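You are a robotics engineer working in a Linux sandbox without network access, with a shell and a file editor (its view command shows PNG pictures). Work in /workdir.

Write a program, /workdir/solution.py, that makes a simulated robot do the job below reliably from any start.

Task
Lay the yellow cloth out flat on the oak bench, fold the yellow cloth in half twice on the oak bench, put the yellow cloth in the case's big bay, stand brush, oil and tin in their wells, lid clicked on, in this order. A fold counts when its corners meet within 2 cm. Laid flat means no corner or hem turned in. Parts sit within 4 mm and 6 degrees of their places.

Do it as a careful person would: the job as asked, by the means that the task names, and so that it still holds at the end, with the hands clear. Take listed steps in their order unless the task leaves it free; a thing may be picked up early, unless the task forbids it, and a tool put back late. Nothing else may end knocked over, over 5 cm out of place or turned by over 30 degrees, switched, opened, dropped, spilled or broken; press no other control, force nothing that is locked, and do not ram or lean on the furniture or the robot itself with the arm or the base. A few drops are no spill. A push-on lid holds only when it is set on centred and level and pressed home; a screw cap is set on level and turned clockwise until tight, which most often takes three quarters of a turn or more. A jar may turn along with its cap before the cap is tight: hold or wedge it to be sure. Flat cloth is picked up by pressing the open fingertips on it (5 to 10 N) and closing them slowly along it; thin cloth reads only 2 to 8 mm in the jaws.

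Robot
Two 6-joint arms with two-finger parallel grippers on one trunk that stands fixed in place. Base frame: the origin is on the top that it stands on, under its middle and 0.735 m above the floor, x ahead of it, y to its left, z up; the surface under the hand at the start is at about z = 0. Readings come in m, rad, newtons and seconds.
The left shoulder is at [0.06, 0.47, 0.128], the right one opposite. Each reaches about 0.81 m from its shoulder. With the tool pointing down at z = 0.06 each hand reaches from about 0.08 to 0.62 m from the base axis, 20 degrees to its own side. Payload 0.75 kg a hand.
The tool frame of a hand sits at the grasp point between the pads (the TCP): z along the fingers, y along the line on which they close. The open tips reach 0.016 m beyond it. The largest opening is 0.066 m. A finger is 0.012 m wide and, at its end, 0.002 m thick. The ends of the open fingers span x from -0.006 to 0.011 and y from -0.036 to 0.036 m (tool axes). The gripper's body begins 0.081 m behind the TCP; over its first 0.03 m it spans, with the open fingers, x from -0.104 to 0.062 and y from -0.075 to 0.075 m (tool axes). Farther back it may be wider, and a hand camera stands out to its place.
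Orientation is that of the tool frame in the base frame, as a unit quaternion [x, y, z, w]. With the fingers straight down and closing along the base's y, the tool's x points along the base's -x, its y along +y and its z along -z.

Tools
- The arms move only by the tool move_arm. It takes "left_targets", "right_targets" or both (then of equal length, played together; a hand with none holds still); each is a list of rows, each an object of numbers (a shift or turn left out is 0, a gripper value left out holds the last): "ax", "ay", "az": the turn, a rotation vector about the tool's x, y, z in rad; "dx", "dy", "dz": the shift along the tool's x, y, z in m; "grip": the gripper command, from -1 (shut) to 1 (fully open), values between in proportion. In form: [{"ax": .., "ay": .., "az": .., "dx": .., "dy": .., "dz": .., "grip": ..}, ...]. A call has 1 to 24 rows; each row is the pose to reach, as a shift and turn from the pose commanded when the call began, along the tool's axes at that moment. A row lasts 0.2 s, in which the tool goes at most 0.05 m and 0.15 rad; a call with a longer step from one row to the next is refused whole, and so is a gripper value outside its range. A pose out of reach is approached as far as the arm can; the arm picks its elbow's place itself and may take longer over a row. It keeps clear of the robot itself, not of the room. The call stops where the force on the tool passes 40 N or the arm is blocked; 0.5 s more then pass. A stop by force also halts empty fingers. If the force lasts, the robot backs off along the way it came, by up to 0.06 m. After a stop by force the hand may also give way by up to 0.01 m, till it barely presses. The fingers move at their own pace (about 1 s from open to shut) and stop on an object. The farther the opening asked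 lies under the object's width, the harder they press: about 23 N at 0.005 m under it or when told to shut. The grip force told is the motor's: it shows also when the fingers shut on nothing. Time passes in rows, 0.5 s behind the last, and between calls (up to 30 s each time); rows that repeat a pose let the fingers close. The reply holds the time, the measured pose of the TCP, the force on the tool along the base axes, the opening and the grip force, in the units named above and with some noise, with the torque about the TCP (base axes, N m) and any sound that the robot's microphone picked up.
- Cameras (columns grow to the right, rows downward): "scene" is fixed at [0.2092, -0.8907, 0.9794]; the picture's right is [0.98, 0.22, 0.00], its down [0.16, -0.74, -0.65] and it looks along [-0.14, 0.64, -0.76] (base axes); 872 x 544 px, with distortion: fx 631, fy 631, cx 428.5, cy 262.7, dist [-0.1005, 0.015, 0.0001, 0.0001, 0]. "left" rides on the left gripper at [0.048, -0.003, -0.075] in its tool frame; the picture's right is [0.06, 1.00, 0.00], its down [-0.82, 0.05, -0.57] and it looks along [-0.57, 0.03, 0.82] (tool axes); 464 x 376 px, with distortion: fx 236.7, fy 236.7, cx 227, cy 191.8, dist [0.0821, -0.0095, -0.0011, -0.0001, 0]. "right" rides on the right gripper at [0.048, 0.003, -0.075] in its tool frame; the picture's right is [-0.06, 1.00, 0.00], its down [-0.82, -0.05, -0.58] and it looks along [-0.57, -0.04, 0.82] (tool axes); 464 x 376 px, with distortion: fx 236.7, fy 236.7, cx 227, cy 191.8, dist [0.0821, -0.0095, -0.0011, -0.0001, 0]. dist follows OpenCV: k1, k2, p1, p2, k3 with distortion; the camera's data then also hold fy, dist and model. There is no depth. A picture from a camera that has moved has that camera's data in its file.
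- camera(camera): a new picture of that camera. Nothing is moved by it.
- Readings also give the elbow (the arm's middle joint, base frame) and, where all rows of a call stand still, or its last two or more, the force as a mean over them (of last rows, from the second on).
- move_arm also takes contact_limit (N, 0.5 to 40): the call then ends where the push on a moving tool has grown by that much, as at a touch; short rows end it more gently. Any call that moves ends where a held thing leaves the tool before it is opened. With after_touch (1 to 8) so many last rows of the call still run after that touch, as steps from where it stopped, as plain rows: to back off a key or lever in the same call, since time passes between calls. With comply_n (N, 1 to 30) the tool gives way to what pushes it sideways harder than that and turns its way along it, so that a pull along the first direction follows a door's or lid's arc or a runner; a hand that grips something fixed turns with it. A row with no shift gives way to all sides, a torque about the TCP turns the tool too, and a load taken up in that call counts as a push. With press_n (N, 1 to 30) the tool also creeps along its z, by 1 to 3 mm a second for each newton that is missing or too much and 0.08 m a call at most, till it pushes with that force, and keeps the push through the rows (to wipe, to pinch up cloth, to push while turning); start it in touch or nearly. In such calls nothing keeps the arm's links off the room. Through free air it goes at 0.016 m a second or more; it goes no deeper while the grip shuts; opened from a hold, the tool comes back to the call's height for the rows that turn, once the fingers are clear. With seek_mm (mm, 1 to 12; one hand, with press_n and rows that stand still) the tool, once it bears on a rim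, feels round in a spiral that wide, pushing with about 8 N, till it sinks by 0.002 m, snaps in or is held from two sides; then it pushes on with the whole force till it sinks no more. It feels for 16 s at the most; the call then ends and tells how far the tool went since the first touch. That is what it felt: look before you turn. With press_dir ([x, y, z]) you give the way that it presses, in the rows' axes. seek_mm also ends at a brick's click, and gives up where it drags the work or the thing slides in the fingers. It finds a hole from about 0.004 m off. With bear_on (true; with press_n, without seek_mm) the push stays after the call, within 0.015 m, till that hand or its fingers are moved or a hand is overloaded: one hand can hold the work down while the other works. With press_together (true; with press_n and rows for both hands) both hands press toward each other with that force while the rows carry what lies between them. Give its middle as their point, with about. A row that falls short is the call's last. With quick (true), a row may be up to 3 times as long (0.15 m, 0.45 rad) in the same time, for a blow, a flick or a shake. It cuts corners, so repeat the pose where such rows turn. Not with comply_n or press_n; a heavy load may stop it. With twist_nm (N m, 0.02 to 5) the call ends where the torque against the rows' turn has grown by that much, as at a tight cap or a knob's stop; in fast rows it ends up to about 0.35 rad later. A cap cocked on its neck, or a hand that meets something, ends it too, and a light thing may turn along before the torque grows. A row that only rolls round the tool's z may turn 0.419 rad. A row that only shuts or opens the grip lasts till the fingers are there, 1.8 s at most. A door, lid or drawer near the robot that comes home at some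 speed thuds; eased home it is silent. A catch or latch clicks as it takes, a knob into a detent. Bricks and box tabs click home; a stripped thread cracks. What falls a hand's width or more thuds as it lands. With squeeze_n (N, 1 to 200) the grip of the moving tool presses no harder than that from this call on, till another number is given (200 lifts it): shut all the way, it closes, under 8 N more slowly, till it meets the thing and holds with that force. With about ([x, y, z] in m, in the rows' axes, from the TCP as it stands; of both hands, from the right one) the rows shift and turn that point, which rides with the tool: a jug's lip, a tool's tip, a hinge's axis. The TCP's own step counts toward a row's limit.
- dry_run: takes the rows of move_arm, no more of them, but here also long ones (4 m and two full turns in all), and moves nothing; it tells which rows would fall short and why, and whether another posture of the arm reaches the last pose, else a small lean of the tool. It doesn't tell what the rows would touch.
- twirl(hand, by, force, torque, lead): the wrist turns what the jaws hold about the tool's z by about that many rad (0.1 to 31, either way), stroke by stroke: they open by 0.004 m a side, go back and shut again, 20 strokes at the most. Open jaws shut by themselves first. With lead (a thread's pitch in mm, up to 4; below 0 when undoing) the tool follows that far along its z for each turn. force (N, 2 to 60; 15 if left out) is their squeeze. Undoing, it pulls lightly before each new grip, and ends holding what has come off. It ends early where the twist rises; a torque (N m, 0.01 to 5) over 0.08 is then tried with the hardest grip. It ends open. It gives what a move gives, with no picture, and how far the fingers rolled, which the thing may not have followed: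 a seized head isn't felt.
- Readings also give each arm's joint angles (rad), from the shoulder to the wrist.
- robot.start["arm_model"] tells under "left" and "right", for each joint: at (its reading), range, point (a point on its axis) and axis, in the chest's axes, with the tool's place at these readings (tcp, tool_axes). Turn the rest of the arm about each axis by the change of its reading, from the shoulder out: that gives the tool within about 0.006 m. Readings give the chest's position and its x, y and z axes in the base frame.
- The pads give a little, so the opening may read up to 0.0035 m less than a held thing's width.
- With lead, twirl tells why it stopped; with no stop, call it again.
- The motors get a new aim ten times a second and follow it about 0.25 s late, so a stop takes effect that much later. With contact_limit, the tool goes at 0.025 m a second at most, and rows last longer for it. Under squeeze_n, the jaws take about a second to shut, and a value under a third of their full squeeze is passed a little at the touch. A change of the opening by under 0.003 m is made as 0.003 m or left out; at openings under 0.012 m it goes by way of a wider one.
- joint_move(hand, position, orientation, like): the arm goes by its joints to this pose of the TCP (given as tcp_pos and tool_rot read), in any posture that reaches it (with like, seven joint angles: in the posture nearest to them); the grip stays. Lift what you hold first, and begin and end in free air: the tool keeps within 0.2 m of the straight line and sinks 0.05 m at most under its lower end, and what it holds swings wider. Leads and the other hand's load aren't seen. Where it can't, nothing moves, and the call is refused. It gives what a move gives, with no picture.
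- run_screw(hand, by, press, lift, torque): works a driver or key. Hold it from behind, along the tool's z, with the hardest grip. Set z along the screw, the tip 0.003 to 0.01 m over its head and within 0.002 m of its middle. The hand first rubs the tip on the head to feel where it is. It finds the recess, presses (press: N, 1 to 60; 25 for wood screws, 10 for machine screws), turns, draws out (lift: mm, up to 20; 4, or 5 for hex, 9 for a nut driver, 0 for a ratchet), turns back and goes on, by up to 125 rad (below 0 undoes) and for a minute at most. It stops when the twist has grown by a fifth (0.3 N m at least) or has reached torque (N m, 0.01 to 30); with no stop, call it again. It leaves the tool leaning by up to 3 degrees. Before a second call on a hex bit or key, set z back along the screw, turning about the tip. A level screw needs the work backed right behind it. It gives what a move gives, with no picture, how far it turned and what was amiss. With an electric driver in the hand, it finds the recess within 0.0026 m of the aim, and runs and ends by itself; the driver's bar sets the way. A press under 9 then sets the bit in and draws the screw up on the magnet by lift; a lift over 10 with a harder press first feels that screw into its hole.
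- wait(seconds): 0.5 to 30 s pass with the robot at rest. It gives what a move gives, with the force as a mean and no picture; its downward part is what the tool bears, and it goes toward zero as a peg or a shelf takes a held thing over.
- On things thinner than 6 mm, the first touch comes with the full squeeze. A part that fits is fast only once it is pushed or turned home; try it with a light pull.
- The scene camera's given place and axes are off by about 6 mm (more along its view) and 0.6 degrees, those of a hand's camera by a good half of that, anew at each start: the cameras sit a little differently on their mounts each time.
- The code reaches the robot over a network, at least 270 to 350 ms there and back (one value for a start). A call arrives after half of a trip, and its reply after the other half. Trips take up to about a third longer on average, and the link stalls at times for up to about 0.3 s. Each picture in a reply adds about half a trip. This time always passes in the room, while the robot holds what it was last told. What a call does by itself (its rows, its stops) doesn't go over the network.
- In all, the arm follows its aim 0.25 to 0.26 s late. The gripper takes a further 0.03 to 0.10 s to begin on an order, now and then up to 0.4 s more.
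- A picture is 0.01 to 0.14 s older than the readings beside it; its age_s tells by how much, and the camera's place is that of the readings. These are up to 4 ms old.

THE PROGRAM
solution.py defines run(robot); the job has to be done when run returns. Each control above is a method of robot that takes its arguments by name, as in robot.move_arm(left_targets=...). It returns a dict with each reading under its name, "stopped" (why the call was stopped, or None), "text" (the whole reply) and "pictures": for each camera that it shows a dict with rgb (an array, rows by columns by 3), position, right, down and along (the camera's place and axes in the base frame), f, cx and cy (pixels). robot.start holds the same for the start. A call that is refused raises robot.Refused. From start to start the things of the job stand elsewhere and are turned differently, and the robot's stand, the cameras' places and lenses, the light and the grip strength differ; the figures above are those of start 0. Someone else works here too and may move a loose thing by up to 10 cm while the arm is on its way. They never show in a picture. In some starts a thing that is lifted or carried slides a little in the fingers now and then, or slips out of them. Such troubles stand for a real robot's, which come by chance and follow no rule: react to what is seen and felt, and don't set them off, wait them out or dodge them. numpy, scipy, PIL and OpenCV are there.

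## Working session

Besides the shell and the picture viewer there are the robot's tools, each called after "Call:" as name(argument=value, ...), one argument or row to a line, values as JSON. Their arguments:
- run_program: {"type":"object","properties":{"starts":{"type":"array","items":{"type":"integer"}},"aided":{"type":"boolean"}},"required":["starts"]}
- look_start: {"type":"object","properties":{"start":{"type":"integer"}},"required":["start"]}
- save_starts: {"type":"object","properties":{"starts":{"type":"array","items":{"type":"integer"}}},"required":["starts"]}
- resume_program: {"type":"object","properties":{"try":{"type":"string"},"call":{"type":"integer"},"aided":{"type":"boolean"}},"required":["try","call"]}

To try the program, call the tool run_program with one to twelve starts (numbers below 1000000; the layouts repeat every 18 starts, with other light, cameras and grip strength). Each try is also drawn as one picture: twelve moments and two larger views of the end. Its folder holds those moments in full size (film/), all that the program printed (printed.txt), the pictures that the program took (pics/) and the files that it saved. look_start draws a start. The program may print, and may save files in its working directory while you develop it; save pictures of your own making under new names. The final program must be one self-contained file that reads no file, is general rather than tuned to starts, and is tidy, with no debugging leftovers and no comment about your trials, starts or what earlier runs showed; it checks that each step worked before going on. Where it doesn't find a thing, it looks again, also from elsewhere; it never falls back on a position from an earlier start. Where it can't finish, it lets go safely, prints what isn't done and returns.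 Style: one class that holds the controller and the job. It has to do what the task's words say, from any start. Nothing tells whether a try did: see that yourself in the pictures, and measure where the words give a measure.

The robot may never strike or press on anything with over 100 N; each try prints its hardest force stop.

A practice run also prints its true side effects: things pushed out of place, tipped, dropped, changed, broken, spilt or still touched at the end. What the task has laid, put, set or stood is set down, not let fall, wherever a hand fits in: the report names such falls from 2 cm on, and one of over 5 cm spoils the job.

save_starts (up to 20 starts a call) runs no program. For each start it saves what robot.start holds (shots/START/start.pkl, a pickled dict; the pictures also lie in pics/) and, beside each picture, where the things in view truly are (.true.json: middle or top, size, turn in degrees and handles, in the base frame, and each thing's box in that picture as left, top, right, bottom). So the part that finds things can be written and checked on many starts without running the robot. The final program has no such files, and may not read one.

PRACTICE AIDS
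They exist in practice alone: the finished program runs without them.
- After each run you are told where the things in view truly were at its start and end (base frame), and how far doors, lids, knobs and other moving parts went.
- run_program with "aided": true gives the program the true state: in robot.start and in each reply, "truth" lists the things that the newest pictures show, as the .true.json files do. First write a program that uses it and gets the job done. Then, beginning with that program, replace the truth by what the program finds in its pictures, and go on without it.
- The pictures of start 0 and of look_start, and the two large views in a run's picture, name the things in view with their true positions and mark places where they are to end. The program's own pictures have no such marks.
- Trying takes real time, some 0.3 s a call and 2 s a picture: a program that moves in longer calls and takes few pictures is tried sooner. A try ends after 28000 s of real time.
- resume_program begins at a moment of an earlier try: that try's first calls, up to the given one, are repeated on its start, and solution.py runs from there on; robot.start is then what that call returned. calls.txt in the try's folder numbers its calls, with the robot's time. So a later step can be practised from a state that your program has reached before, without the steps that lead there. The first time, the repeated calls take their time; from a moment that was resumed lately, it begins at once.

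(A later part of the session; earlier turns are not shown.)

```bash
cd /workdir/dev; cat parts/00_head.py parts/10_motion.py
```

```text
"""Lay out and fold the cloth, then pack cloth, brush, oil and tin into the care case.

The joint readings are off by some degrees, so the program first calibrates both arms and all
cameras on the case. From then on every pose is the true pose of the middle between the fingertips.
"""
from itertools import combinations, product
from types import SimpleNamespace

import cv2
import numpy as np
from scipy.ndimage import gaussian_filter1d, map_coordinates, minimum_filter1d
from scipy.optimize import least_squares
from scipy.spatial.transform import Rotation

HANDS = ("left", "right")
UP = np.array([0.0, 0.0, 1.0])

# The robot.
TIP = np.array([0.003, 0.0, 0.016])  # middle between the fingertips, tool frame
OPEN = 0.066
FINGERS_DOWN = np.diag([-1.0, 1.0, -1.0])
VIEW_ANGLE = 0.38  # between the fingers' direction and the camera's best line of sight
ELBOW_LIMIT = 0.555  # the bench stands in a corner: an elbow's y stays under this
# Balls (x, y, z, radius; from the fingertips, tool axes) that enclose a gripper.
GRIPPER = np.array([[0, 0, -0.014, 0.018], [0.047, 0, -0.098, 0.018], [-0.085, 0, -0.125, 0.034], [-0.04, 0, -0.135, 0.025],
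                    [0, 0, -0.16, 0.04], [0, 0, -0.215, 0.045]]
                   + [[0, side * y, z, radius] for side in (1, -1) for y, z, radius in
                      ((0.022, -0.04, 0.026), (0.03, -0.075, 0.027), (0.052, -0.108, 0.028), (0.018, -0.112, 0.033))])
MAST_RADIUS = 0.05  # the trunk's mast stands on the origin
SHOULDERS = {"left": np.array([0.06, 0.47]), "right": np.array([0.06, -0.47])}
# Spread of an arm's errors: joint offsets, base shift, turn and shift of the camera on its mount.
ARM_SPREAD = np.r_[np.radians([2, 1, 1, 3, 2, 2]), [0.005] * 3, [0.007] * 3, [0.004] * 3]
SCENE_SPREAD = np.r_[[0.012] * 3, [0.008] * 3]

# The bench.
BACK_WALL = 0.61
BENCH_MIDDLE, BENCH_HALF = np.array([0.19, 0.03]), np.array([0.35, 0.57])  # of the part where things may stand
# Where (x, y, yaw) the left hand looks for the things from; the right one's places are mirrored.
LOOKOUTS = ((0.25, 0.25, -1.6), (0.25, 0.2, 1.6), (0.3, 0.35, 0.8), (0.25, 0.1, 0.8), (0.35, 0.4, -2.8), (0.15, 0.25, -2.8),
            (0.25, 0.2, -2.0), (0.3, 0.35, 0.4), (0.35, 0.15, -0.8))
STORE_SPOTS = [np.array(spot) for spot in product(np.arange(0.28, 0.49, 0.025), (0.4, 0.45, 0.5))]
RELAY_SPOTS = ((0.22, -0.02), (0.3, 0.0), (0.2, 0.06), (0.3, 0.05))  # which both hands reach

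# The case in its own frame: x points from the wells to the big bay.
CASE_HALF = (0.158, 0.114)
CASE_WALL, CASE_RIM, CASE_FLOOR, CASE_BLOCK = 0.004, 0.031, 0.004, 0.020
BAY_MIDDLE, BAY_HALF = np.array([0.047, 0.0, CASE_FLOOR]), np.array([0.107, 0.11])
WELLS = {"brush": (-0.1115, -0.068, 0.022), "oil": (-0.1115, -0.005, 0.016), "tin": (-0.1115, 0.065, 0.027)}

# The things: radius, height, and the height and width at which the fingertips take them. They are known by their level rims:
# height, radius, the arc that shows (rad, to both sides of the camera) and the tone inside. `base` shows when they are held.
THINGS = {"tin": SimpleNamespace(radius=0.026, height=0.025, hold=0.017, width=0.052,
                                 rims=((0.025, 0.0244, 0.1, 1.45, "wax"), (0.025, 0.0244, 1.7, 3.05, "wax")),
                                 base=((0.0, 0.026, 0.05, 0.9, "bright"),)),
          "lid": SimpleNamespace(radius=0.0285, height=0.012, hold=0.004, width=0.057,
                                 rims=((0.012, 0.0281, 0.1, 1.45, "blue"), (0.012, 0.0281, 1.7, 3.05, "blue")),
                                 base=((0.012, 0.0281, 0.05, 1.0, "blue"),)),
          "oil": SimpleNamespace(radius=0.015, height=0.080, hold=0.035, width=0.030,
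                                 rims=((0.08, 0.009, 1.3, 3.05, "grey"), (0.05, 0.0147, 1.2, 1.9, "amber")),
                                 base=((0.0, 0.015, 0.05, 0.9, "yellow"),)),
          "brush": SimpleNamespace(radius=0.021, height=0.064, hold=0.04, width=0.027,
                                   rims=((0.0157, 0.021, 0.05, 0.6, "wood"), (0.0157, 0.021, 0.6, 1.1, "wood"),
                                         (0.0, 0.0208, 0.05, 1.0, "bristle")),
                                   base=((0.0157, 0.021, 0.05, 0.9, "bright"),))}
LID_SEAT = 0.016  # of the lid's lower rim over the tin's foot, once it has clicked

# The cloth.
LAYER, PRESSED_LAYER = 0.002, 0.00115  # its thickness
ROUNDS = 14  # of spreading and folding, at the most
CLOTH_SPOT = np.array([0.29, 0.045])  # the middle of the bench, where both hands reach
MAP_RANGE = ((-0.1, 0.63), (-0.42, 0.48))  # of the bench, mapped at 1 mm
# Hand positions (x, z) that lay hanging cloth down toward the robot and away from it; the hem is dragged straight first.
LAY_NEAR = ((0.55, 0.335), (0.52, 0.3), (0.39, 0.25), (0.31, 0.19), (0.22, 0.09), (0.17, 0.025), (0.145, 0.011))
LAY_FAR = ((0.11, 0.335), (0.125, 0.3), (0.25, 0.252), (0.32, 0.19), (0.405, 0.09), (0.45, 0.025), (0.475, 0.011))
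RIDGE_OPENING = 0.064
CORNER_SPOTS = ((0.004, 0.004), (0.016, 0.012))  # where a released corner is pressed flat, forward and outward of the pinch
# The folds: where the hands pinch along the middle line and how they lean apart, the layers beneath them and the force that takes
# them all, from where and which way the halves are laid down, and the stops on that way: distance, height and backward lean.
FOLDS = (SimpleNamespace(pinches={"left": -0.13, "right": 0.13}, apart=0.0, layers=1, press=12, squeeze=200, start=(0.515, 0.045), way=np.pi,
                         stops=((0.0, 0.127, 0.4), (0.14, 0.085, 0.45), (0.21, 0.06, 0.5), (0.255, 0.035, 0.55), (0.28, 0.018, 0.55))),
         SimpleNamespace(pinches={"left": 0.055, "right": -0.055}, apart=0.2, layers=2, press=20, squeeze=5, start=(0.265, 0.18), way=-np.pi / 2,
                         stops=((0.0, 0.13, 0.55), (0.11, 0.095, 0.3), (0.17, 0.068, 0.15), (0.215, 0.038, 0.05), (0.24, 0.015, 0.0))))


class Unfinished(Exception):
    """A step could not be done."""


def turn(vector):
    """Rotation matrix of a rotation vector."""
    return cv2.Rodrigues(np.asarray(vector, float))[0]


def turn_of(matrix):
    """Rotation vector of a rotation matrix."""
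    return Rotation.from_matrix(matrix).as_rotvec()


def about_y(angle):
    c, s = np.cos(angle), np.sin(angle)
    return np.array([[c, 0, s], [0, 1, 0], [-s, 0, c]])


def about_z(angle):
    c, s = np.cos(angle), np.sin(angle)
    return np.array([[c, -s, 0], [s, c, 0], [0, 0, 1]])


def unit(vector):
    vector = np.asarray(vector, float)
    return vector / (np.linalg.norm(vector, axis=-1, keepdims=True) + 1e-12)


def norm(vector):
    return np.linalg.norm(vector, axis=-1)


def heading(vector):
    return float(np.arctan2(vector[1], vector[0]))


def along(angle):
    return np.array([np.cos(angle), np.sin(angle)])


def wrap(angle):
    return (angle + np.pi) % (2 * np.pi) - np.pi


def at(xy, z):
    return np.array([xy[0], xy[1], z], float)


def hand_down(yaw, lean=(0.0, 0.0)):
    """Fingers down and closing across `yaw`, which the camera faces; `lean` tips them that way (rad)."""
    return turn([lean[1], -lean[0], 0.0]) @ about_z(yaw) @ FINGERS_DOWN


def hand_viewing(tip, target, yaw):
    """A hand at `tip` whose camera has `target` in the clear part of its picture, short of the fingers."""
    way = np.asarray(target) - tip
    aside = VIEW_ANGLE - np.arctan2(0.048, norm(way) + 0.091)
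    return hand_down(yaw, unit(way[:2]) * np.arctan2(norm(way[:2]), -way[2])) @ about_y(aside)


def project(view, points):
    """Pixels at which a view shows points of the base frame."""
    local = (np.asarray(points, float) - view.pos) @ view.rot
    depth = np.maximum(local[..., 2], 1e-3)
    x, y = local[..., 0] / depth, local[..., 1] / depth
    r2 = np.minimum(x * x + y * y, 3.0)
    k1, k2, p1, p2, k3 = view.dist
    radial = 1 + r2 * (k1 + r2 * (k2 + r2 * k3))
    u = x * radial + 2 * p1 * x * y + p2 * (r2 + 2 * x * x)
    v = y * radial + 2 * p2 * x * y + p1 * (r2 + 2 * y * y)
    return np.stack([view.lens[0, 0] * u + view.lens[0, 2], view.lens[1, 1] * v + view.lens[1, 2]], -1)


def on_plane(view, pixels, z):
    """Points at height z that a view shows at these pixels."""
    flat = cv2.undistortPoints(np.asarray(pixels, float).reshape(-1, 1, 2), view.lens, view.dist).reshape(-1, 2)
    rays = np.c_[flat, np.ones(len(flat))] @ view.rot.T
    return view.pos + rays * ((z - view.pos[2]) / np.minimum(rays[:, 2], -1e-3))[:, None]


def sample(image, pixels, outside=0.0):
    return map_coordinates(image, [pixels[..., 1], pixels[..., 0]], order=1, cval=outside, output=np.float32)


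def in_picture(view, pixels, margin=3):
    height, width = view.rgb.shape[:2]
    return ((pixels > margin) & (pixels < [width - 1 - margin, height - 1 - margin])).all(-1)


def grid(x_range, y_range, step, z):
    """Points of a level plane as an array [ix, iy, 3]."""
    x, y = np.meshgrid(np.arange(*x_range, step), np.arange(*y_range, step), indexing="ij")
    return np.stack([x, y, np.full_like(x, z)], -1)


def around(point, reach, step):
    """Level points in a square round a point."""
    span = (-reach, reach + step / 2)
    return point + grid(span, span, step, 0.0).reshape(-1, 3)


def ramp(values, zero, one):
    return np.clip((values - zero) / (one - zero), 0, 1)


def disc(radius):
    return cv2.getStructuringElement(cv2.MORPH_ELLIPSE, (2 * radius + 1, 2 * radius + 1))


def edge_line(start, end, outward, count):
    """Points along a straight edge, its direction there, and the way to its outer side."""
    points = np.linspace(start, end, count)
    return np.stack([points, np.tile(unit(np.subtract(end, start)), (count, 1)), np.tile(outward, (count, 1))])


def edge_ring(middle, radius, count):
    """The same for a level circle."""
    angles = np.linspace(0, 2 * np.pi, count, endpoint=False)
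    outward = np.c_[np.cos(angles), np.sin(angles), np.zeros(count)]
    return np.stack([middle + radius * outward, np.cross(UP, outward), outward])


def find_edges(view, edges, image, reach, least, gate=None):
    """Where `image` rises most toward the outer side of each model edge point, within `reach` pixels.

    Returns which points were found, their pixels and the edge normals in the picture.
    """
    points, tangents, outward = edges
    pixels = project(view, points)
    ways = unit(project(view, points + 1e-3 * tangents) - pixels)
    normals = np.c_[-ways[:, 1], ways[:, 0]]
    normals *= np.sign(((project(view, points + 1e-3 * outward) - pixels) * normals).sum(1))[:, None]
    steps = np.arange(-reach, reach + 0.1, 0.5)
    across = normals[:, None]
    spots = pixels[:, None] + across * steps[:, None]
    rise = (sample(image, spots + across) - sample(image, spots - across)) * in_picture(view, spots)
    if gate is not None:
        rise *= gate(spots, across)
    rows, best = np.arange(len(points)), rise.argmax(1)
    inner = np.clip(best, 1, len(steps) - 2)
    before, peak, after = (rise[rows, inner + k] for k in (-1, 0, 1))
    shift = steps[inner] + 0.5 * np.clip(0.5 * (before - after) / np.minimum(before - 2 * peak + after, -1e-6), -1, 1)
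    found = (best == inner) & (peak > least) & (before > 0) & (after > 0) & ((points - view.pos) @ view.rot[:, 2] > 0.02)
    return found, pixels + normals * shift[:, None], normals


def balls(tip, rotation):
    return tip + GRIPPER[:, :3] @ rotation.T


def hands_gap(one, another):
    """Clear distance between two grippers at these poses."""
    return (norm(balls(*one)[:, None] - balls(*another)) - GRIPPER[:, 3] - GRIPPER[:, 3:]).min()


def room_gap(tip, rotation):
    """Clear distance of a gripper from the mast, the shoulders and the wall behind the bench."""
    middles = balls(tip, rotation)
    body = tip + rotation @ [-0.021, 0.0, -0.11]
    local = (np.array([at(shoulder, min(body[2], 0.19)) for shoulder in SHOULDERS.values()]) - body) @ rotation
    return min((np.minimum(norm(middles[:, :2]) - MAST_RADIUS, BACK_WALL - middles[:, 0]) - GRIPPER[:, 3]).min(),
               norm(np.maximum(np.abs(local) - [0.083, 0.075, 0.015], 0.0)).min() - 0.062)


def finger_points(tip, rotation, opening):
    """Points on the outer sides of the fingers."""
    outline = np.array([[x, side * (opening / 2 + y), z] for side in (1, -1) for x in (-0.006, 0.006)
                        for y, z in ((0.002, 0.0), (0.014, -0.011), (0.026, -0.021), (0.036, -0.03), (0.045, -0.038))])
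    return tip + outline @ rotation.T


def other(hand):
    return HANDS[hand == "left"]


def map_points(cells):
    """Base-frame x, y of (row, column) cells of the bench's map."""
    return np.asarray(cells) * 0.001 + [MAP_RANGE[0][0], MAP_RANGE[1][0]]


def resample(outline, step=0.001):
    """A closed outline with evenly spaced points."""
    closed = np.vstack([outline, outline[:1]])
    run = np.r_[0, np.cumsum(norm(np.diff(closed, axis=0)))]
    even = np.arange(0, run[-1], step)
    return np.c_[np.interp(even, run, closed[:, 0]), np.interp(even, run, closed[:, 1])]


def tip_angles(outline, reach):
    """Inner angle at each point of an anticlockwise outline, between the points `reach` steps before and after."""
    ahead, behind = np.roll(outline, -reach, 0) - outline, np.roll(outline, reach, 0) - outline
    return np.arctan2(cross(ahead, behind), (ahead * behind).sum(1)) % (2 * np.pi)


def cloth_tip(point, inward, layers=1, pointed=True, score=0.0):
    """A place on the cloth's outline to pinch at, with the outer finger coming down `outside` beyond it."""
    return SimpleNamespace(point=point, inward=inward, layers=layers, pointed=pointed, score=score,
                           opening={1: 0.042, 2: 0.05, 4: 0.056}[layers], outside=0.01 if layers == 1 else 0.009)


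def cross(a, b):
    return a[..., 0] * b[..., 1] - a[..., 1] * b[..., 0]


class Job:
    """The controller and the job."""

    def __init__(self, robot):
        self.robot = robot
        self.reading = robot.start
        self.arms = {hand: self.describe_arm(hand) for hand in HANDS}
        self.errors = {"left": np.zeros(15), "right": np.zeros(15), "scene": np.zeros(6)}
        self.sightings = []
        self.wood = {}
        self.case = None
        self.places = {}
        self.feet = {}
        self.packed = []
        self.heap = None
        self.retry = False
        self.heard = ""
        self.done = []
        self.missed = []
        self.chance = np.random.default_rng(0)
        self.last_round = SimpleNamespace(points=[], edge=False, area=0.0)
        self.floor = dict.fromkeys(HANDS, 0.0)

    # ------------------------------------------------------------------ kinematics

    def describe_arm(self, hand):
        """Link sizes, joint ranges, camera mount and command state of one arm."""
        model = self.robot.start["arm_model"][hand]
        points = np.array(model["point"])
        sense = np.sign(model["axis"][0][2])
        upper = points[3] - points[1]
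        crank = np.arcsin(upper[:2] @ along(sense * model["at"][0]) / norm(upper)) - model["at"][1]
< truncated lines 322-360 >
... -1, 1)), np.arctan2(rest[2, 1], -rest[2, 0])])

    def true_tool(self, hand, angles, errors):
        position, rotation = self.forward(hand, angles + errors[:6])
        return position + errors[6:9], rotation

    def pose(self, hand):
        """True pose of the fingertips."""
        position, rotation = self.true_tool(hand, self.inverse(hand, *self.read_tool(hand)), self.errors[hand])
        return position + rotation @ TIP, rotation

    def angles_for(self, hand, tip, rotation):
        """Joint readings at which the fingertips truly have this pose."""
        errors = self.errors[hand]
        return self.inverse(hand, tip - rotation @ TIP - errors[6:9], rotation) - errors[:6]

    def slack(self, hand, tip, rotation):
        """How far (rad) this pose keeps the joints from their ends, the arm from a stretch, the elbow from the room."""
        arm = self.arms[hand]
        angles = self.angles_for(hand, tip, rotation)
        elbow = arm.shoulder[1] + arm.links[0] * np.sin(angles[0]) * np.sin(angles[1])
        return min((angles - arm.limits[:, 0]).min(), (arm.limits[:, 1] - angles).min(),
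                   angles[2] - 0.3, angles[4] - 0.2, 1.7 - abs(angles[3]), (ELBOW_LIMIT - elbow) / arm.links[0] + 0.05)

    def reachable(self, hand, tip, rotation, margin=0.1):
        """This rotation, leant to or from the shoulder as far as the arm needs it to hold the fingertips there."""
        axis = np.cross(unit(at(np.asarray(tip)[:2] - SHOULDERS[hand], 0.0)), UP)
        best = (-np.inf, rotation)
        for lean, side in product(np.arange(0, 1.0, 0.05), (1, -1)):
            leant = turn(side * lean * axis) @ rotation
            best = max(best, (self.slack(hand, tip, leant), leant), key=lambda entry: entry[0])
            if best[0] > margin:
                break
        return best[1]

    def upright(self, hand, tip, yaw, lean=(0.0, 0.0)):
        """Fingers as nearly down as the arm can hold them there."""
        return self.reachable(hand, tip, hand_down(yaw, lean))

    def opening(self, hand):
        return self.reading[f"{hand}_opening"]

    # ------------------------------------------------------------------ motion

    def call(self, control, **arguments):
        reply = getattr(self.robot, control)(**arguments)
        if "left_tcp_pos" in reply:
            self.reading = reply
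            self.heard += reply["text"].partition("heard:")[2]
        return reply

    def between(self, hand, start, end, count):
        """`count` poses on the straight way from one pose to another; big turns follow the joints."""
        first, last = self.angles_for(hand, *start), self.angles_for(hand, *end)
        change = turn_of(start[1].T @ end[1])
        poses = []
        for share in np.arange(1, count + 1) / count:
            if abs(last[5] - first[5]) > 2.0 or norm(change) > 2.0:
                rotation = self.true_tool(hand, first + share * (last - first), self.errors[hand])[1]
            else:
                rotation = start[1] @ turn(share * change)
            poses.append((start[0] + share * (end[0] - start[0]), rotation))
        return poses

    def rows_needed(self, hand, start, end, step):
        rotations = [start[1]] + [rotation for _, rotation in self.between(hand, start, end, 6)]
        sweep = 6 * max(norm(turn_of(a.T @ b)) for a, b in zip(rotations, rotations[1:]))
        return max(1, int(np.ceil(max(norm(end[0] - start[0]) / step, sweep / 0.125))))

    def command_for(self, hand, angles, before):
        """Pose to command so that the soft joints, coming from `before`, end at `angles`."""
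        arm = self.arms[hand]
        arm.drift = np.clip(arm.drift + (angles - before) / 0.004, -1, 1)
        out = np.sin(angles[1])
        sag = np.array([0, 0.013 + 0.014 * out, 0.007, 0, 0, 0])
        friction = np.array([0.002, 0.011 + 0.007 * out, 0.005, 0.001, 0.002, 0.002])
        return self.forward(hand, angles - sag + friction * arm.drift)

    def move(self, ways, step=0.04, free=True, **options):
        """Take the hands together through waypoints: {hand: [(tip, rotation[, opening]), ...]}.

        `free` says that nothing holds the hands back (or along which axes): what they end off by is fed into the next move.
        Returns why the move stopped early, or None.
        """
        poses = {hand: [self.pose(hand)] for hand in ways}
        openings = {hand: [] for hand in ways}
        for points in zip(*ways.values()):
            ends = {hand: (np.asarray(point[0], float), point[1]) for hand, point in zip(ways, points)}
            count = max(self.rows_needed(hand, poses[hand][-1], ends[hand], step) for hand in ways)
            for hand, point in zip(ways, points):
                poses[hand] += self.between(hand, poses[hand][-1], ends[hand], count)
                openings[hand] += [point[2] if len(point) > 2 else None] * count
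        commands = {}
        for hand in ways:
            angles = [self.angles_for(hand, *pose) for pose in poses[hand]]
            commands[hand] = [(*self.command_for(hand, now, before), opening)
                              for before, now, opening in zip(angles, angles[1:], openings[hand])]
            self.arms[hand].goal = poses[hand][-1]
        stopped = self.send(commands, **options)
        if not stopped:
            for hand in ways:
                arm = self.arms[hand]
                off = (self.pose(hand)[0] - arm.goal[0]) * free
                if norm(off) < 0.03:
                    arm.command = (arm.command[0] + 0.7 * off, arm.command[1])
        return stopped

    def send(self, commands, **options):
        """Play commanded TCP poses {hand: [(position, rotation, opening), ...]} as rows of move_arm."""
        rows = {hand: [] for hand in commands}
        last = {hand: self.arms[hand].command for hand in commands}
        for targets in zip(*commands.values()):
            changes = {hand: (target[0] - last[hand][0], turn_of(last[hand][1].T @ target[1]))
                       for hand, target in zip(commands, targets)}
            count = max(int(max(norm(shift) / 0.048, norm(spin) / 0.145)) + 1 for shift, spin in changes.values())
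            for hand, target in zip(commands, targets):
                shift, spin = changes[hand]
                rows[hand] += [(last[hand][0] + shift * k / count, last[hand][1] @ turn(spin * k / count), target[2])
                               for k in range(1, count + 1)]
                last[hand] = target[:2]
        total = len(next(iter(rows.values())))
        size = int(np.ceil(total / np.ceil(total / 22)))
        for first in range(0, total, size):
            part = {hand: rows[hand][first:first + size] for hand in rows}
            reply = self.call("move_arm", **options,
                              **{f"{hand}_targets": [self.row(hand, *row) for row in part[hand]] for hand in part})
            for hand in part:
                self.track_command(hand, part[hand], reply)
            if reply["stopped"] or "hand out of reach" in reply["text"]:
                return reply["stopped"] or "out of reach"
        return None

    def row(self, hand, position, rotation, opening):
        origin, axes = self.arms[hand].command
        values = np.r_[axes.T @ (position - origin), turn_of(axes.T @ rotation)]
        row = dict(zip(("dx", "dy", "dz", "ax", "ay", "az"), values.tolist()))
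        if opening is not None:
            row["grip"] = float(np.clip(2 * opening / OPEN - 1, -1, 1))
        return row

    def track_command(self, hand, rows, reply):
        """Keep track of the commanded pose, which the readings do not tell."""
        arm = self.arms[hand]
        if f"{hand} hand out of reach" in reply["text"]:
            arm.command = self.read_tool(hand)
        elif reply["stopped"]:
            position, rotation = self.read_tool(hand)
            corners = [arm.command] + [row[:2] for row in rows]
            passed = [(a[0] + share * (b[0] - a[0]), a[1] @ turn(share * turn_of(a[1].T @ b[1])))
                      for a, b in zip(corners, corners[1:]) for share in np.linspace(0, 1, 9)]
            nearest = min(passed, key=lambda pose: norm(pose[0] - position) + 0.1 * norm(turn_of(pose[1].T @ rotation)))
            arm.command = nearest if norm(nearest[0] - position) < 0.02 else (position, rotation)
        else:
            arm.command = rows[-1][:2]

    def go(self, hand, *points, **options):
        """One hand through waypoints."""
        return self.move({hand: list(points)}, **options)

    def route(self, hand, start, end, height):
        """Waypoints from one pose to another: up to `height`, round the shoulder, and down."""
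        shoulder = SHOULDERS[hand]
        ways = [tip[:2] - shoulder for tip, _ in (start, end)]
        first, last = (np.array([norm(way), heading(way), max(tip[2], height)]) for way, (tip, _) in zip(ways, (start, end)))
        count = max(1, int(np.ceil(max(norm(ways[1] - ways[0]) / 0.12, abs(last[1] - first[1]) / 0.35))))
        points = []
        for (radius, angle, z), (_, turned) in zip(np.linspace(first, last, count + 1),
                                                   [start] + self.between(hand, start, end, count)):
            point = at(shoulder + radius * along(angle), z)
            points.append((point, self.reachable(hand, point, turned, 0.05)))
        return points[int(start[0][2] > height - 0.005):len(points) - int(end[0][2] > height - 0.005)] + [end]

    def clearance(self, points, spare=None):
        """Least distance of points from the case, the heap of cloth and the things on the bench, but for `spare`.

        A fourth column makes the points balls of that radius.
        """
        points, radii = points[:, :3], points[:, 3:].sum(1)
        gaps = [np.maximum(norm(points[:, :2] - foot[:2]) - THINGS[name].radius, points[:, 2] - foot[2] - THINGS[name].height) - radii
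                for name, foot in self.feet.items() if name != spare and (name, spare) != ("tin", "lid")]
        if self.case is not None:
            local = np.abs((points - at(self.case, 0.0)) @ about_z(self.case[2]))
            outside = (local[:, :2] - CASE_HALF).max(1)
            gaps.append(np.minimum(np.maximum(np.abs(outside + CASE_WALL / 2) - CASE_WALL / 2, points[:, 2] - CASE_RIM),
                                   np.maximum(outside, points[:, 2] - CASE_FLOOR)) - radii)
        if self.heap is not None:
            cells = (points[:, :2] - map_points((0, 0))) * 1000
            gaps.append(np.maximum(np.maximum(sample(self.heap, cells[:, ::-1], 1.0), points[:, 2] - 0.035) - radii, 0.002))
        return min((gap.min() for gap in gaps), default=1.0)

    def things_gap(self, tip, rotation, opening, spare=None):
        """The clearance of a gripper."""
        return min(self.clearance(np.c_[balls(tip, rotation), GRIPPER[:, 3]][1:], spare),
                   self.clearance(finger_points(tip, rotation, opening), spare))

    def way_gap(self, hand, points):
        """Least clearance of a hand, once under way, along these waypoints."""
        there = self.pose(other(hand))
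        poses = [self.pose(hand)]
        for point in points:
            poses += self.between(hand, poses[-1], point, 3)
        return min(min(hands_gap(pose, there) - 0.01, room_gap(*pose), self.things_gap(*pose, OPEN),
                       self.slack(hand, *pose) + 0.01) for pose in poses[1:])

    def travel(self, hand, tip, rotation, opening=None, height=0.14, **options):
        """One hand to a pose, over whatever stands on the bench and round the other hand."""
        start, end = self.pose(hand), (np.asarray(tip, float), rotation)
        way = self.route(hand, start, end, height)
        gap = self.way_gap(hand, way)
        wanted = min(0.012, self.way_gap(hand, [start]), hands_gap(end, self.pose(other(hand))) - 0.01,
                     room_gap(*end), self.things_gap(*end, OPEN)) - 0.003
        for reach, rise, angle in product((0.07, 0.14), (0.02, 0.1), np.arange(8) * np.pi / 4):
            if gap >= wanted:
                break
            shift = at(reach * along(angle), rise)
            leave, arrive = (start[0] + shift, start[1]), (end[0] + shift, end[1])
            for detour in ([leave] + self.route(hand, leave, end, height), self.route(hand, start, arrive, height) + [end]):
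                gap, way = max((gap, way), (self.way_gap(hand, detour), detour), key=lambda entry: entry[0])
        if gap < wanted:
            self.note("tight way", hand, round(gap, 3), start[0], end[0], np.min([[hands_gap(p, self.pose(other(hand))), room_gap(*p), self.things_gap(*p, OPEN), self.slack(hand, *p)] for p in way], axis=0), self.angles_for(hand, *start), self.angles_for(hand, *end))
        return self.go(hand, *[(*point, opening) for point in way], **options)

    def settle(self, *hands, within=0.001, tries=3):
        """Trim the hands onto their goals."""
        for _ in range(tries):
            off = [hand for hand in hands if norm(self.pose(hand)[0] - self.arms[hand].goal[0]) > within]
            if not off:
                return
            self.move({hand: [self.arms[hand].goal] for hand in off})

    def descend(self, hand, depth, step=0.002, push=3.5, trimmed=0.0):
        """Lower a hand from its goal in small steps until it bears with this force, or lags as if it did.

        For the first `trimmed` metres it is steered sideways too.
        """
        tip, rotation = self.arms[hand].goal
        forces, lags = [], []
        for drop in np.arange(step, depth + step / 2, step):
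            stopped = self.go(hand, (tip - drop * UP, rotation), free=np.array([1, 1, 0]) * (drop < trimmed))
            forces.append(self.reading[f"{hand}_force"][2])
            lags.append(self.pose(hand)[0][2] - tip[2] + drop)
            friction = np.clip(np.median(forces[:3]), 4.5, 12.0)
            if stopped or forces[-1] > friction + push or lags[-1] > min(lags) + 0.0008 * push:
                break
        self.note("descend", hand, np.round(forces, 0), np.round(np.array(lags) * 1000, 1)[-4:], self.pose(hand)[0])

    def set_jaws(self, hands, openings, **options):
        """Run the jaws through these openings while the hands keep their commanded poses."""
        return self.send({hand: [(*self.arms[hand].command, opening) for opening in openings] for hand in hands},
                         **options)

    def sync(self, hand):
        """Make the commanded pose known by a joint move to where the hand is."""
        arm = self.arms[hand]
        position, rotation = self.read_tool(hand)
        joints = np.insert((self.inverse(hand, position, rotation) - arm.zero) * arm.signs, 2, 0.0)
        try:
            self.call("joint_move", hand=hand, position=position.tolist(),
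                      orientation=Rotation.from_matrix(rotation).as_quat().tolist(), like=joints.tolist())
        except self.robot.Refused:
            pass
        arm.command = (position, rotation)
        arm.goal = self.pose(hand)
```

```bash
cd /workdir/dev; cat parts/40_cloth_do.py
```

```text
    # ------------------------------------------------------------------ handling the cloth

    def press_way(self, hand):
        """The way to press, in the rows' axes, so that the soft arm pushes straight down."""
        arm = self.arms[hand]
        outward = unit(self.pose(hand)[0][:2] - SHOULDERS[hand])
        return (arm.command[1].T @ unit(at(-0.3 * outward, -1.0))).tolist()

    def holds_cloth(self, *hands):
        return all(0.0005 < self.opening(hand) < 0.02 for hand in hands)

    def plan_bite(self, hand, tip, sense, avoid=None, floor=0.0):
        """A pinch at a tip of the cloth's outline: one finger beside the cloth, the other on it; or None.

        The hand tilts about its closing line where it must.
        """
        waist = heading(tip.point - SHOULDERS[hand])
        yaw = waist + wrap(tip.inward + sense * np.pi / 2 - waist)
        for tilt in (0.0, 0.15, -0.15, 0.3, -0.3, 0.45, -0.45):
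            bite = SimpleNamespace(**vars(tip), yaw=yaw, tilt=tilt)
            self.aim_bite(bite, bite.point, bite.layers)
            poses = [(at(xy, floor + z), bite.rotation) for xy, z in ((bite.spot, 0.0), (bite.spot, 0.05), (bite.grip, 0.0))]
            if self.things_gap(*poses[0], bite.opening) > 0.005 and all(
                    self.slack(hand, *pose) > 0.05 and room_gap(*pose) > 0.012
                    and (avoid is None or hands_gap(pose, avoid) > 0.015) for pose in poses):
                return bite
        return None

    @staticmethod
    def aim_bite(bite, point, layers):
        """Set where the jaws come down and end, and how they roll as they close, so that the outer finger scrapes the bench."""
        bite.point = point
        bite.spot, bite.grip = (point + (share * bite.opening - bite.outside) * along(bite.inward) for share in (0.5, 1.0))
        bite.openings = np.linspace(bite.opening, 0, int(bite.opening / 0.006) + 1)
        rolls = (layers - 0.7) * PRESSED_LAYER / np.clip(bite.openings, 0.015, bite.opening - bite.outside - 0.006)
        bite.rotations = [hand_down(bite.yaw, bite.tilt * along(bite.yaw) + roll * (bite.outside > 0) * along(bite.inward))
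                          for roll in rolls]
        bite.rotation = bite.rotations[0]

    def plan_bites(self, tips, senses):
        """Pinches for both hands (left, right), with a pose in which the left one waits for the right; or None."""
        left, free = self.plan_bite("left", tips[0], senses[0]), self.plan_bite("right", tips[1], senses[1])
        if not left or not free:
            return None
        tip, toward = at(left.grip, 0.016), heading(tips[1].point - tips[0].point)
        best = None
        for lean, aside in [(0.0, 0.0), *product((0.35, 0.55, 0.75), (0.0, 0.6, -0.6, 1.1, -1.1))]:
            waiting = self.upright("left", tip, left.yaw, lean * along(toward + aside))
            clear = self.slack("left", tip, waiting) > 0.05 and min(room_gap(tip, waiting), self.things_gap(tip, waiting, 0.0)) > 0.01
            right = clear and self.plan_bite("right", tips[1], senses[1], (tip, waiting))
            cost = right and abs(left.tilt) + abs(right.tilt) + 0.2 * lean
            if right and (best is None or cost < best.cost):
                best = SimpleNamespace(left=left, right=right, waiting=waiting, cost=cost)
                if abs(right.tilt) <= abs(free.tilt):
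                    break
        return best

    def sight_tip(self, hand, bite):
        """Where the hovering hand sees the tip that it is to pinch, or None."""
        view = self.look(hand)
        band = 0.018 if bite.pointed else 0.003
        points = at(bite.point, 0.0) + grid((-0.03, 0.04), (-band, band + 0.0005), 0.001, LAYER) @ about_z(bite.inward).T
        yellow = sample(view.yellowness - view.redness, project(view, points)) > 0.34
        inside = np.flatnonzero(np.convolve(yellow.any(1), np.ones(8), "valid") == 8)
        if not len(inside):
            return None
        first = inside[0]
        if first == 0:
            return None if yellow[0].mean() > 0.5 else bite.point
        return points[first, int(round(np.nonzero(yellow[first:first + 3])[1].mean())), :2]

    def nip(self, hand, bite, floor=0.0):
        """Press the open fingertips down, close them toward the inner one and lift a little; says whether they hold cloth."""
        spot, rotation, opening = bite.spot, bite.rotation, bite.opening
        heights = (floor + 0.035, floor + 0.007 + PRESSED_LAYER * bite.layers)
        if self.go(hand, *[(at(spot, z), rotation, opening) for z in heights], step=0.008):
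            return False
        position, axes = self.arms[hand].command
        rows = [(position + at((opening - now) / 2 * along(bite.inward), 0.0) - (turned - rotation) @ TIP,
                 turned @ rotation.T @ axes, now) for turned, now in zip(bite.rotations, bite.openings)]
        if self.send({hand: rows[:1] * 4 + rows + rows[-1:] * 5}, press_n=8, press_dir=self.press_way(hand)):
            self.set_jaws([hand], [0.0] * 3)
        self.st(hand, 'closed')
        self.floor[hand] = self.pose(hand)[0][2] - floor - PRESSED_LAYER * bite.layers - 0.005 * abs(bite.tilt)
        self.go(hand, *[(at(bite.grip, floor + 0.02), rotation)] * 2)
        self.note("pinch", hand, bite.point, "yaw", round(bite.yaw, 2), "tilt", bite.tilt, self.holds_cloth(hand), self.opening(hand))
        if self.holds_cloth(hand):
            return True
        self.set_jaws([hand], [0.02] * 2)
        return False

    def pinch(self, hand, bite):
        """Look at a tip of the cloth from close above and take it, in up to three ways."""
        for again, extra in enumerate((0.0, -1.0, 1.5)):
            if self.travel(hand, at(bite.spot, 0.0) - 0.06 * bite.rotation[:, 2], bite.rotation, OPEN,
                           height=0.04 if again else 0.09):
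                return False
            point = self.sight_tip(hand, bite)
            self.note("sighted", hand, None if point is None else ((point - bite.point) * 1000).round())
            if point is None:
                return False
            bite.opening += 0.004 * bool(again)
            self.aim_bite(bite, point, bite.layers + extra)
            if self.nip(hand, bite):
                return True
        return False

    def take(self, bites):
        """Pinch with the left hand and then with the right; if either fails, both let go."""
        self.make_room("right", (at(bites.left.spot, 0.05), bites.left.rotation))
        for hand, bite in zip(HANDS, (bites.left, bites.right)):
            if not self.pinch(hand, bite):
                self.missed.append(bite.point)
                self.let_go(hand)
                if hand == "right":
                    self.set_down("left")
                return False
            if hand == "left":
                self.go("left", (at(bite.grip, 0.016), bites.waiting))
        return True

    def left_behind(self, hand, bite):
        """Whether the raised hand sees a layer that still lies where it pinched."""
        view = self.look(hand)
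        pixels = project(view, at(bite.point, 0.0) + grid((0.002, 0.02), (-0.012, 0.012), 0.002, LAYER) @ about_z(bite.inward).T)
        seen = in_picture(view, pixels) & (sample(view.robot, pixels) < 0.5)
        yellow = sample(view.yellowness - view.redness, pixels) > 0.34
        self.note("left behind", hand, seen.mean().round(2), (yellow & seen).sum() / max(1, seen.sum()))
        return (yellow & seen).sum() > 0.3 * max(seen.sum(), 20)

    def hang(self, bites, middle, span, yaws):
        """Lift the pinched cloth until it hangs from both hands, side by side over `middle`."""
        left, right = bites.left.grip, bites.right.grip
        start, angle, apart = (left + right) / 2, heading(left - right), norm(left - right)
        first = {"left": bites.left.yaw, "right": bites.right.yaw}
        self.move_pair(*[self.pair(start + share * (middle - start), apart + share * (span - apart), z,
                                   {hand: first[hand] + share * (yaws[hand] - first[hand]) for hand in HANDS},
                                   angle + share * wrap(np.pi / 2 - angle))
                         for share, z in ((0.0, 0.05), (0.1, 0.13), (0.35, 0.22), (0.7, 0.3), (1.0, 0.34))], step=0.03)

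    def set_down(self, *hands):
        """Lower these hands to the bench and let the cloth go."""
        self.move({hand: [(at(self.pose(hand)[0], 0.012), self.pose(hand)[1])] for hand in hands}, step=0.02)
        self.let_go(*hands)

    def let_go(self, *hands, rise=0.08):
        """Open the jaws a little where they are and draw the hands back."""
        self.set_jaws(hands, [min(OPEN, max(self.opening(hand) for hand in hands) + 0.014)] * 2)
        poses = {hand: self.pose(hand) for hand in hands}
        self.move({hand: [(tip - 0.025 * rotation[:, 2] + z * UP, rotation) for z in (0.005, rise)]
                   for hand, (tip, rotation) in poses.items()}, step=0.015)

    def let_go_flat(self, layers, forward, spots):
        """Let go of an edge that lies toward `forward`, and press out the arches which the pinches leave in it.

        `spots` are where the shut fingertips press, forward and outward of where they held it.
        """
        grips = {hand: self.pose(hand) for hand in HANDS}
        across = unit(grips["left"][0] - grips["right"][0])[:2]

        def visit(stops, **options):
            self.move({hand: [(at(tip[:2] + ahead * forward + side * out * across, self.floor[hand] + z), rotation, opening)
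                              for ahead, out, z, opening in stops]
                       for (hand, (tip, rotation)), side in zip(grips.items(), (1, -1))}, **options)

        stack = LAYER * layers
        visit([(0.0, 0.0, stack + 0.005, 0.016)] * 2 + [(0.012, 0.0, stack + 0.012, 0.016), (0.024, 0.0, stack + 0.03, 0.016),
                                                      (0.02, 0.0, 0.055, 0.016)], step=0.008)
        self.C("released")
        visit([(*spots[0], 0.055, 0.0)] * 2)
        for spot in spots:
            visit([(*spot, z, 0.0) for z in (stack + 0.018, stack + 0.006, stack / 2 - 0.004, stack / 2 - 0.004, stack + 0.018)],
                  step=0.008, free=False)
            self.C("ironed")
        visit([(*spots[-1], 0.09, 0.02)])

    def pair(self, middle, span, z, yaws, angle=np.pi / 2, lean=(0.0, 0.0)):
        """Poses of both hands, `span` apart with the left one toward `angle`, leaning apart as far as needed."""
        best = (-np.inf, None)
        for apart, both in product(np.arange(0.0, 0.75, 0.07), (0.0, 0.1, 0.2)):
            poses = {}
            for hand, side in zip(HANDS, (1, -1)):
                tip = at(middle + side * span / 2 * along(angle), z)
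                poses[hand] = (tip, self.upright(hand, tip, yaws[hand], lean - (both + side * apart) * along(angle)))
            gap = min(hands_gap(*poses.values()) - 0.025, *(room_gap(*pose) - 0.015 for pose in poses.values()))
            best = max(best, (gap - 0.01 * apart, poses), key=lambda entry: entry[0])
            if gap > 0:
                return poses
        return best[1]

    def move_pair(self, *pairs, **options):
        return self.move({hand: [pair[hand] for pair in pairs] for hand in HANDS}, **options)

    # ------------------------------------------------------------------ laying the cloth flat

    def fetch(self, cloth):
        """Pinch the cloth wherever one hand gets at it, and lay it down in the middle of the bench."""
        cells = np.argwhere(cv2.erode(cloth.mask, disc(25)) if cloth.area > 0.015 else cloth.mask)
        for point in map_points(self.chance.permutation(cells)[:60]):
            hand = "left" if point[1] > 0.0 else "right"
            local = (at(point, 0.0) - at(self.case, 0.0)) @ about_z(self.case[2])
            in_bay = (np.abs(local - BAY_MIDDLE)[:2] < BAY_HALF - 0.03).all()
            tip = cloth_tip(point, heading(cloth.middle - point), layers=2)
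            tip.opening, tip.outside = 0.055, -0.001
            bites = [self.plan_bite(hand, tip, sense, floor=0.011 * in_bay) for sense in (1, -1)]
            bite = next((bite for bite in bites if bite), None)
            if bite and (in_bay or not self.ground(at(point, 0.0))):
                break
        else:
            raise Unfinished("the cloth lies where the hands cannot take it")
        self.park(other(hand))
        self.travel(hand, at(bite.spot, 0.08), bite.rotation, OPEN)
        if self.nip(hand, bite, 0.007 * in_bay):
            away = unit(CLOTH_SPOT - bite.grip if norm(CLOTH_SPOT - bite.grip) > 0.1 else [-1.0, 0.0])
            tips = [at(bite.grip, 0.15), at((bite.grip + CLOTH_SPOT) / 2 - 0.05 * away, 0.3)] + [
                at(CLOTH_SPOT + ahead * away, z) for ahead, z in ((-0.07, 0.3), (0.0, 0.18), (0.06, 0.07), (0.09, 0.025))]
            self.go(hand, *[(tip, self.upright(hand, tip, bite.yaw)) for tip in tips], step=0.025)
        self.let_go(hand)

    def plan_spread(self, tips, middle):
        """How the hands take these two tips (left, right) and turn to lay the cloth by them, or None."""
        across = tips[0].point - tips[1].point
        side = np.sign(cross(middle - tips[1].point, across))
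        swing = wrap(np.pi / 2 - heading(across))
        plans = []
        for senses in product((1, -1), repeat=2):
            bites = self.plan_bites(tips, senses)
            if bites:
                yaws = {hand: bite.yaw + swing + np.clip(wrap(heading([side, -sign]) - bite.inward - swing), -0.9, 0.9)
                        for hand, bite, sign in zip(HANDS, (bites.left, bites.right), (1, -1))}
                roll = max(abs(yaws["left"] + 1), abs(yaws["right"] - 1))
                if roll < 2.45:
                    plans.append(SimpleNamespace(bites=bites, yaws=yaws, side=side, tips=tips,
                                                 cost=0.6 * bites.cost + 0.1 * roll + 0.5 * max(0, abs(swing) - 1.3)))
        return min(plans, key=lambda plan: plan.cost, default=None)

    def choose_spread(self, cloth):
        """The best two tips to spread the cloth by: like corners, an edge's length apart and on one side of it."""
        last = self.last_round
        gained = cloth.area > last.area + 0.012
        tips = self.cloth_tips(cloth)
        for tip in tips:
            if any(norm(tip.point - point) < 0.05 for point in last.points):
                tip.score += -1.5 if not gained else 0.1 if last.edge else -0.5
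            tip.score += 0.2 * self.chance.random() - sum(norm(tip.point - point) < 0.03 for point in self.missed[-4:])
            if last.edge and cloth.area < 0.058:
                tip.opening, tip.outside = 0.05, -0.008
        rated = []
        for two in combinations(tips, 2):
            two = sorted(two, key=lambda tip: -tip.point[1])
            across = two[0].point - two[1].point
            offsets = cross(unit(across), cloth.outline - two[1].point)
            beyond = min(offsets.max(), -offsets.min())
            if norm(across) > 0.12:
                rated.append((two[0].score + two[1].score - 10 * beyond
                              - 5 * max(0, 0.29 - norm(across)) - 30 * max(0, norm(across) - 0.33), two))
        plans = []
        for rating, two in sorted(rated, key=lambda entry: -entry[0]):
            if plans and rating < max(score for score, _ in plans):
                break
            for order in (two, two[::-1]):
                plan = self.plan_spread(order, cloth.middle) if order[0].point[1] > order[1].point[1] - 0.08 else None
                if plan:
                    plans.append((rating - plan.cost, plan))
        return max(plans, key=lambda entry: entry[0], default=(0, None))[1]

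    def stretch(self, middle, span, z, yaws):
        """Draw the hands apart until the soft arms lag because the cloth is taut; returns the taut length."""
        least = 0.003
        while span < 0.335 and self.holds_cloth(*HANDS):
            span += 0.012
            self.move_pair(self.pair(middle, span, z, yaws), step=0.004, free=False)
            lag = span - norm(self.pose("left")[0] - self.pose("right")[0])
            least = min(least, max(lag, 0.0))
            if lag - least > 0.006:
                return span - 1.8 * lag
        return span

    def spread(self, cloth, plan):
        """Take two tips, lift the cloth, stretch it and lay it down while drawing it along the bench."""
        if not self.take(plan.bites):
            return
        span = min(norm(plan.bites.left.grip - plan.bites.right.grip), 0.27)
        middle = CLOTH_SPOT + [0.06 * plan.side, 0.0]
        self.hang(plan.bites, middle, span, plan.yaws)
        span = self.stretch(middle, span, 0.34, plan.yaws)
        self.C(f"span {span:.3f} {self.opening('left')} {self.opening('right')}")
        y = CLOTH_SPOT[1] + max(0.0, span - 0.28) / 2
        stages = LAY_NEAR if plan.side > 0 else LAY_FAR
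        holding = [hand for hand in HANDS if self.holds_cloth(hand)]
        if len(holding) == 1:
            hand, = holding
            self.park(other(hand))
            tips = [np.array([x, y, z]) for x, z in stages]
            self.go(hand, *[(tip, self.upright(hand, tip, plan.yaws[hand])) for tip in tips], step=0.025)
        elif holding:
            self.move_pair(*[self.pair(np.array([x, y]), span, z, plan.yaws, lean=np.array([2.5 * max(0, x - 0.48), 0.0]))
                             for x, z in stages], step=0.02)
        edge = self.holds_cloth(*HANDS) and 0.245 < span < 0.305
        self.missed = []
        self.last_round = SimpleNamespace(points=[self.pose(hand)[0][:2] for hand in holding], edge=edge, area=cloth.area)
        if edge:
            self.let_go_flat(1, np.array([-plan.side, 0.0]), CORNER_SPOTS)
        else:
            self.let_go(*(holding or HANDS))
```

```bash
cd /workdir/dev; cat parts/45_fold.py; cat parts/90_work.py
```

```text
    # ------------------------------------------------------------------ folding

    def fold_poses(self, fold, middle, line, z, lean=0.0):
        """Poses of both hands on the cloth's middle line, with the fingers pointing back by `lean`."""
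        poses = {}
        for hand, offset in fold.pinches.items():
            tip = at(middle + offset * along(line), z)
            leaning = lean * along(line + np.pi / 2) - np.sign(offset) * fold.apart * along(line)
            poses[hand] = (tip, self.upright(hand, tip, line + np.pi * (hand == "right"), leaning))
        return poses

    def plan_fold(self, fold, box):
        """Middle and direction of the line that halves the cloth, or None if the hands cannot pinch it there."""
        sides = np.roll(box.corners, -1, 0) - box.corners
        ways = [sides[0] - sides[2], sides[1] - sides[3], sides[2] - sides[0], sides[3] - sides[1]]
        k = int(np.argmax([way @ along(fold.way) for way in ways]))
        if norm(ways[k]) < 0.5:
            return None
        middle, line = box.corners.mean(0), heading(ways[k]) + np.pi / 2
        poses = self.fold_poses(fold, middle, line, 0.0)
        fits = all(abs(pose[1][2, 1]) < 0.01 and room_gap(*pose) > 0.01 and self.things_gap(*pose, OPEN) > 0.005
                   for pose in poses.values())
        self.note("PLAN", middle, line, fits, hands_gap(*poses.values()), [pose[1][2, 1] for pose in poses.values()])
        return (middle, line) if fits else None

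    def gather(self, fold, middle, line):
        """Press the open fingertips on the cloth and close them, so that a ridge rises between them; says whether they hold it.

        The hands give way as they press, which brings both fingertips to bear alike.
        """
        above = self.fold_poses(fold, middle, line, 0.04)
        self.make_room("right", above["left"])
        for hand, (tip, rotation) in above.items():
            self.travel(hand, tip, rotation, RIDGE_OPENING, height=0.09)
        self.settle(*HANDS, within=0.002)
        self.move_pair(self.fold_poses(fold, middle, line, 0.007 + PRESSED_LAYER * fold.layers), step=0.008)
        self.roll_log(HANDS, 'over')
        down = np.mean([-self.pose(hand)[1][2] for hand in HANDS], axis=0) * [1, 0, 1]
        self.set_jaws(HANDS, [RIDGE_OPENING] * 18, press_n=fold.press, press_dir=unit(down).tolist(), comply_n=1)
        self.roll_log(HANDS, 'level')
        if self.set_jaws(HANDS, [0.0]):
            self.set_jaws(HANDS, [0.0])
        self.roll_log(HANDS, 'closed')
        for hand in HANDS:
            self.arms[hand].command = self.read_tool(hand)
        self.move({hand: [(self.pose(hand)[0] + 0.035 * UP, self.pose(hand)[1])] for hand in HANDS}, step=0.01, free=False, squeeze_n=fold.squeeze)
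        for hand in HANDS:
            self.sync(hand)
        self.roll_log(HANDS, 'raised')
        return self.holds_cloth(*HANDS)

    def fold(self, fold, middle, line):
        """Lift the cloth by its middle line, so that the halves hang together, and lay them down; says whether it was held."""
        if not self.gather(fold, middle, line):
            self.set_down(*HANDS)
            return False

        def carry(stops, opening=None, **options):
            self.move_pair(*[{hand: (*pose, opening) for hand, pose in
                              self.fold_poses(fold, fold.start + gone * along(fold.way), fold.way + np.pi / 2, z, lean).items()}
                             for gone, z, lean in stops], **options)

        self.move_pair(self.fold_poses(fold, middle, line, 0.17), step=0.015)
        self.gaps('up')
        carry([(0.0, 0.17, fold.stops[0][2])], step=0.02)
        self.settle(*HANDS, within=0.003)
        self.gaps('hang'); self.pic('scene', 'hang')
        for stop in fold.stops:
            carry([stop], step=0.012); self.C('lay')
        self.roll_log(HANDS, 'down')
        held = self.holds_cloth(*HANDS)
        end, low, lean = fold.stops[-1]
        carry([(end + ahead, z, lean) for ahead, z in ((0.0, low), (0.012, low), (0.012, low), (0.035, 0.022), (0.045, 0.03), (0.05, 0.06))],
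              0.024, step=0.008, squeeze_n=200)
        self.gaps('folded')
        return held

    def count_folds(self, cloth, box):
        """How often the cloth lies folded, going by its outline; None unless it is flat or neatly folded."""
        if box is None:
            return None
        short, long = sorted((box.sides[::2], box.sides[1::2]), key=sum)
        if short.min() > 0.29 and cloth.area > 0.089 and box.bulge < 0.012:
            return 0 if (box.blunt < np.where(box.points < 2.05, 0.028, 0.016)).all() else None
        if long.min() > 0.29 and 0.135 < short.min() and short.max() < 0.175 and box.bulge < 0.014:
            return 1
        if box.sides.min() > 0.13 and box.sides.max() < 0.185 and box.bulge < 0.02:
            return 2
        return None

    def pack_cloth(self):
        """Lay the cloth flat, fold it twice and put it in the bay, starting over where a step has gone wrong."""
        made, spot = None, None
        for _ in range(ROUNDS):
            cloth = self.survey_cloth(spot, 0.003 + LAYER * (made or 0))
            box = self.fit_box(cloth)
            seen = self.count_folds(cloth, box)
            self.state_log(cloth, box, seen, made)
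            made = seen if seen in (0, made) else None
            if made == 2:
                self.find_case()
                if self.stow(box):
                    if self.lies_in_bay():
                        return
                    made, spot = None, None
                continue
            crease = None if made is None else self.plan_fold(FOLDS[made], box)
            if crease:
                fold = FOLDS[made]
                made += self.fold(fold, *crease)
                self.last_round = SimpleNamespace(points=[], edge=False, area=0.0)
                spot = fold.start + (fold.stops[-1][0] - 0.05) * along(fold.way)
                continue
            plan = self.choose_spread(cloth)
            self.maps[-1]["tips"] = plan and plan.tips
            if plan is None or self.ground(np.c_[cloth.outline, 0 * cloth.outline[:, 0]]).mean() > 0.3 * CASE_BLOCK:
                self.fetch(cloth)
            else:
                self.spread(cloth, plan)
            made, spot = None, CLOTH_SPOT
        raise Unfinished("the cloth could not be laid flat, folded and put in the bay")

    def stow(self, box):
        """Draw the folded cloth by the middle of its right edge over the case's wall into the bay; says whether it took it."""
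        hand = "right"
        far, near = (box.corners[np.argmax(box.corners @ way)] for way in ([1, -1], [-1, -1]))
        inward = heading(far - near) + np.pi / 2
        bite = self.plan_bite(hand, cloth_tip((far + near) / 2, inward, layers=4, pointed=False), -1)
        self.park("left")
        if bite is None or not self.pinch(hand, bite):
            self.let_go(hand)
            return False
        self.go(hand, (at(bite.grip + 0.015 * along(inward), 0.055), bite.rotation), step=0.015)
        self.gaps('raised')
        self.left_behind(hand, bite)
        start, goal = bite.grip, self.from_case(BAY_MIDDLE + [0.0, -0.045, 0.0])[:2]
        swing = wrap(self.case[2] + np.pi / 2 - inward)
        tips = [(at(start + [min(1, 2 * share), share] * (goal - start), z), min(1, 2 * share))
                for share, z in ((0.1, 0.06), (0.5, 0.06), (0.75, 0.055), (0.92, 0.04), (1.0, 0.02))]
        self.go(hand, *[(tip, self.upright(hand, tip, bite.yaw + share * swing)) for tip, share in tips], step=0.012)
        self.gaps('in')
        self.let_go(hand)
        self.gaps('bay')
        return True

    def lies_in_bay(self):
        """Look whether the cloth lies folded between the bay's walls."""
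        cloth = self.map_cloth([self.find_case()], 0.012)
        if cloth is None:
            return False
        local = (cloth.outline - self.case[:2]) @ about_z(self.case[2])[:2, :2]
        box = self.fit_box(cloth)
        self.state_log(cloth, box, self.count_folds(cloth, box), 'bay')
        self.note("bay margin", (BAY_HALF - np.abs(local - BAY_MIDDLE[:2]).max(0)))
        return (np.abs(local - BAY_MIDDLE[:2]) < BAY_HALF).all() and self.count_folds(cloth, box) == 2

    # ------------------------------------------------------------------ the job

    def clear_hands(self):
        """Set down whatever the hands still hold, and take them out of the way."""
        for hand in HANDS:
            tip, rotation = self.pose(hand)
            if self.reading[f"{hand}_grip_force"] > 5 and self.opening(hand) > 0.0005:
                self.go(hand, (at(tip, min(tip[2], 0.07)), rotation), step=0.01, contact_limit=15)
                self.descend(hand, 0.07)
                self.let_go(hand)
        self.park(*HANDS)

    def work(self):
        to_do = ["cloth", "brush", "oil", "tin", "lid"]
        try:
            self.cal()
            self.find(*THINGS)
            self.clear_bench()
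            self.ck('cleared')
            self.pack_cloth()
            to_do.remove("cloth")
            self.ck('cloth')
            for name in to_do[:]:
                self.pack(name)
                to_do.remove(name)
        except (Unfinished, self.robot.Refused) as trouble:
            print(f"Stopped: {trouble}. Not packed: {', '.join(to_do)}.")
        self.clear_hands()


def run(robot):
    Job(robot).work()
```

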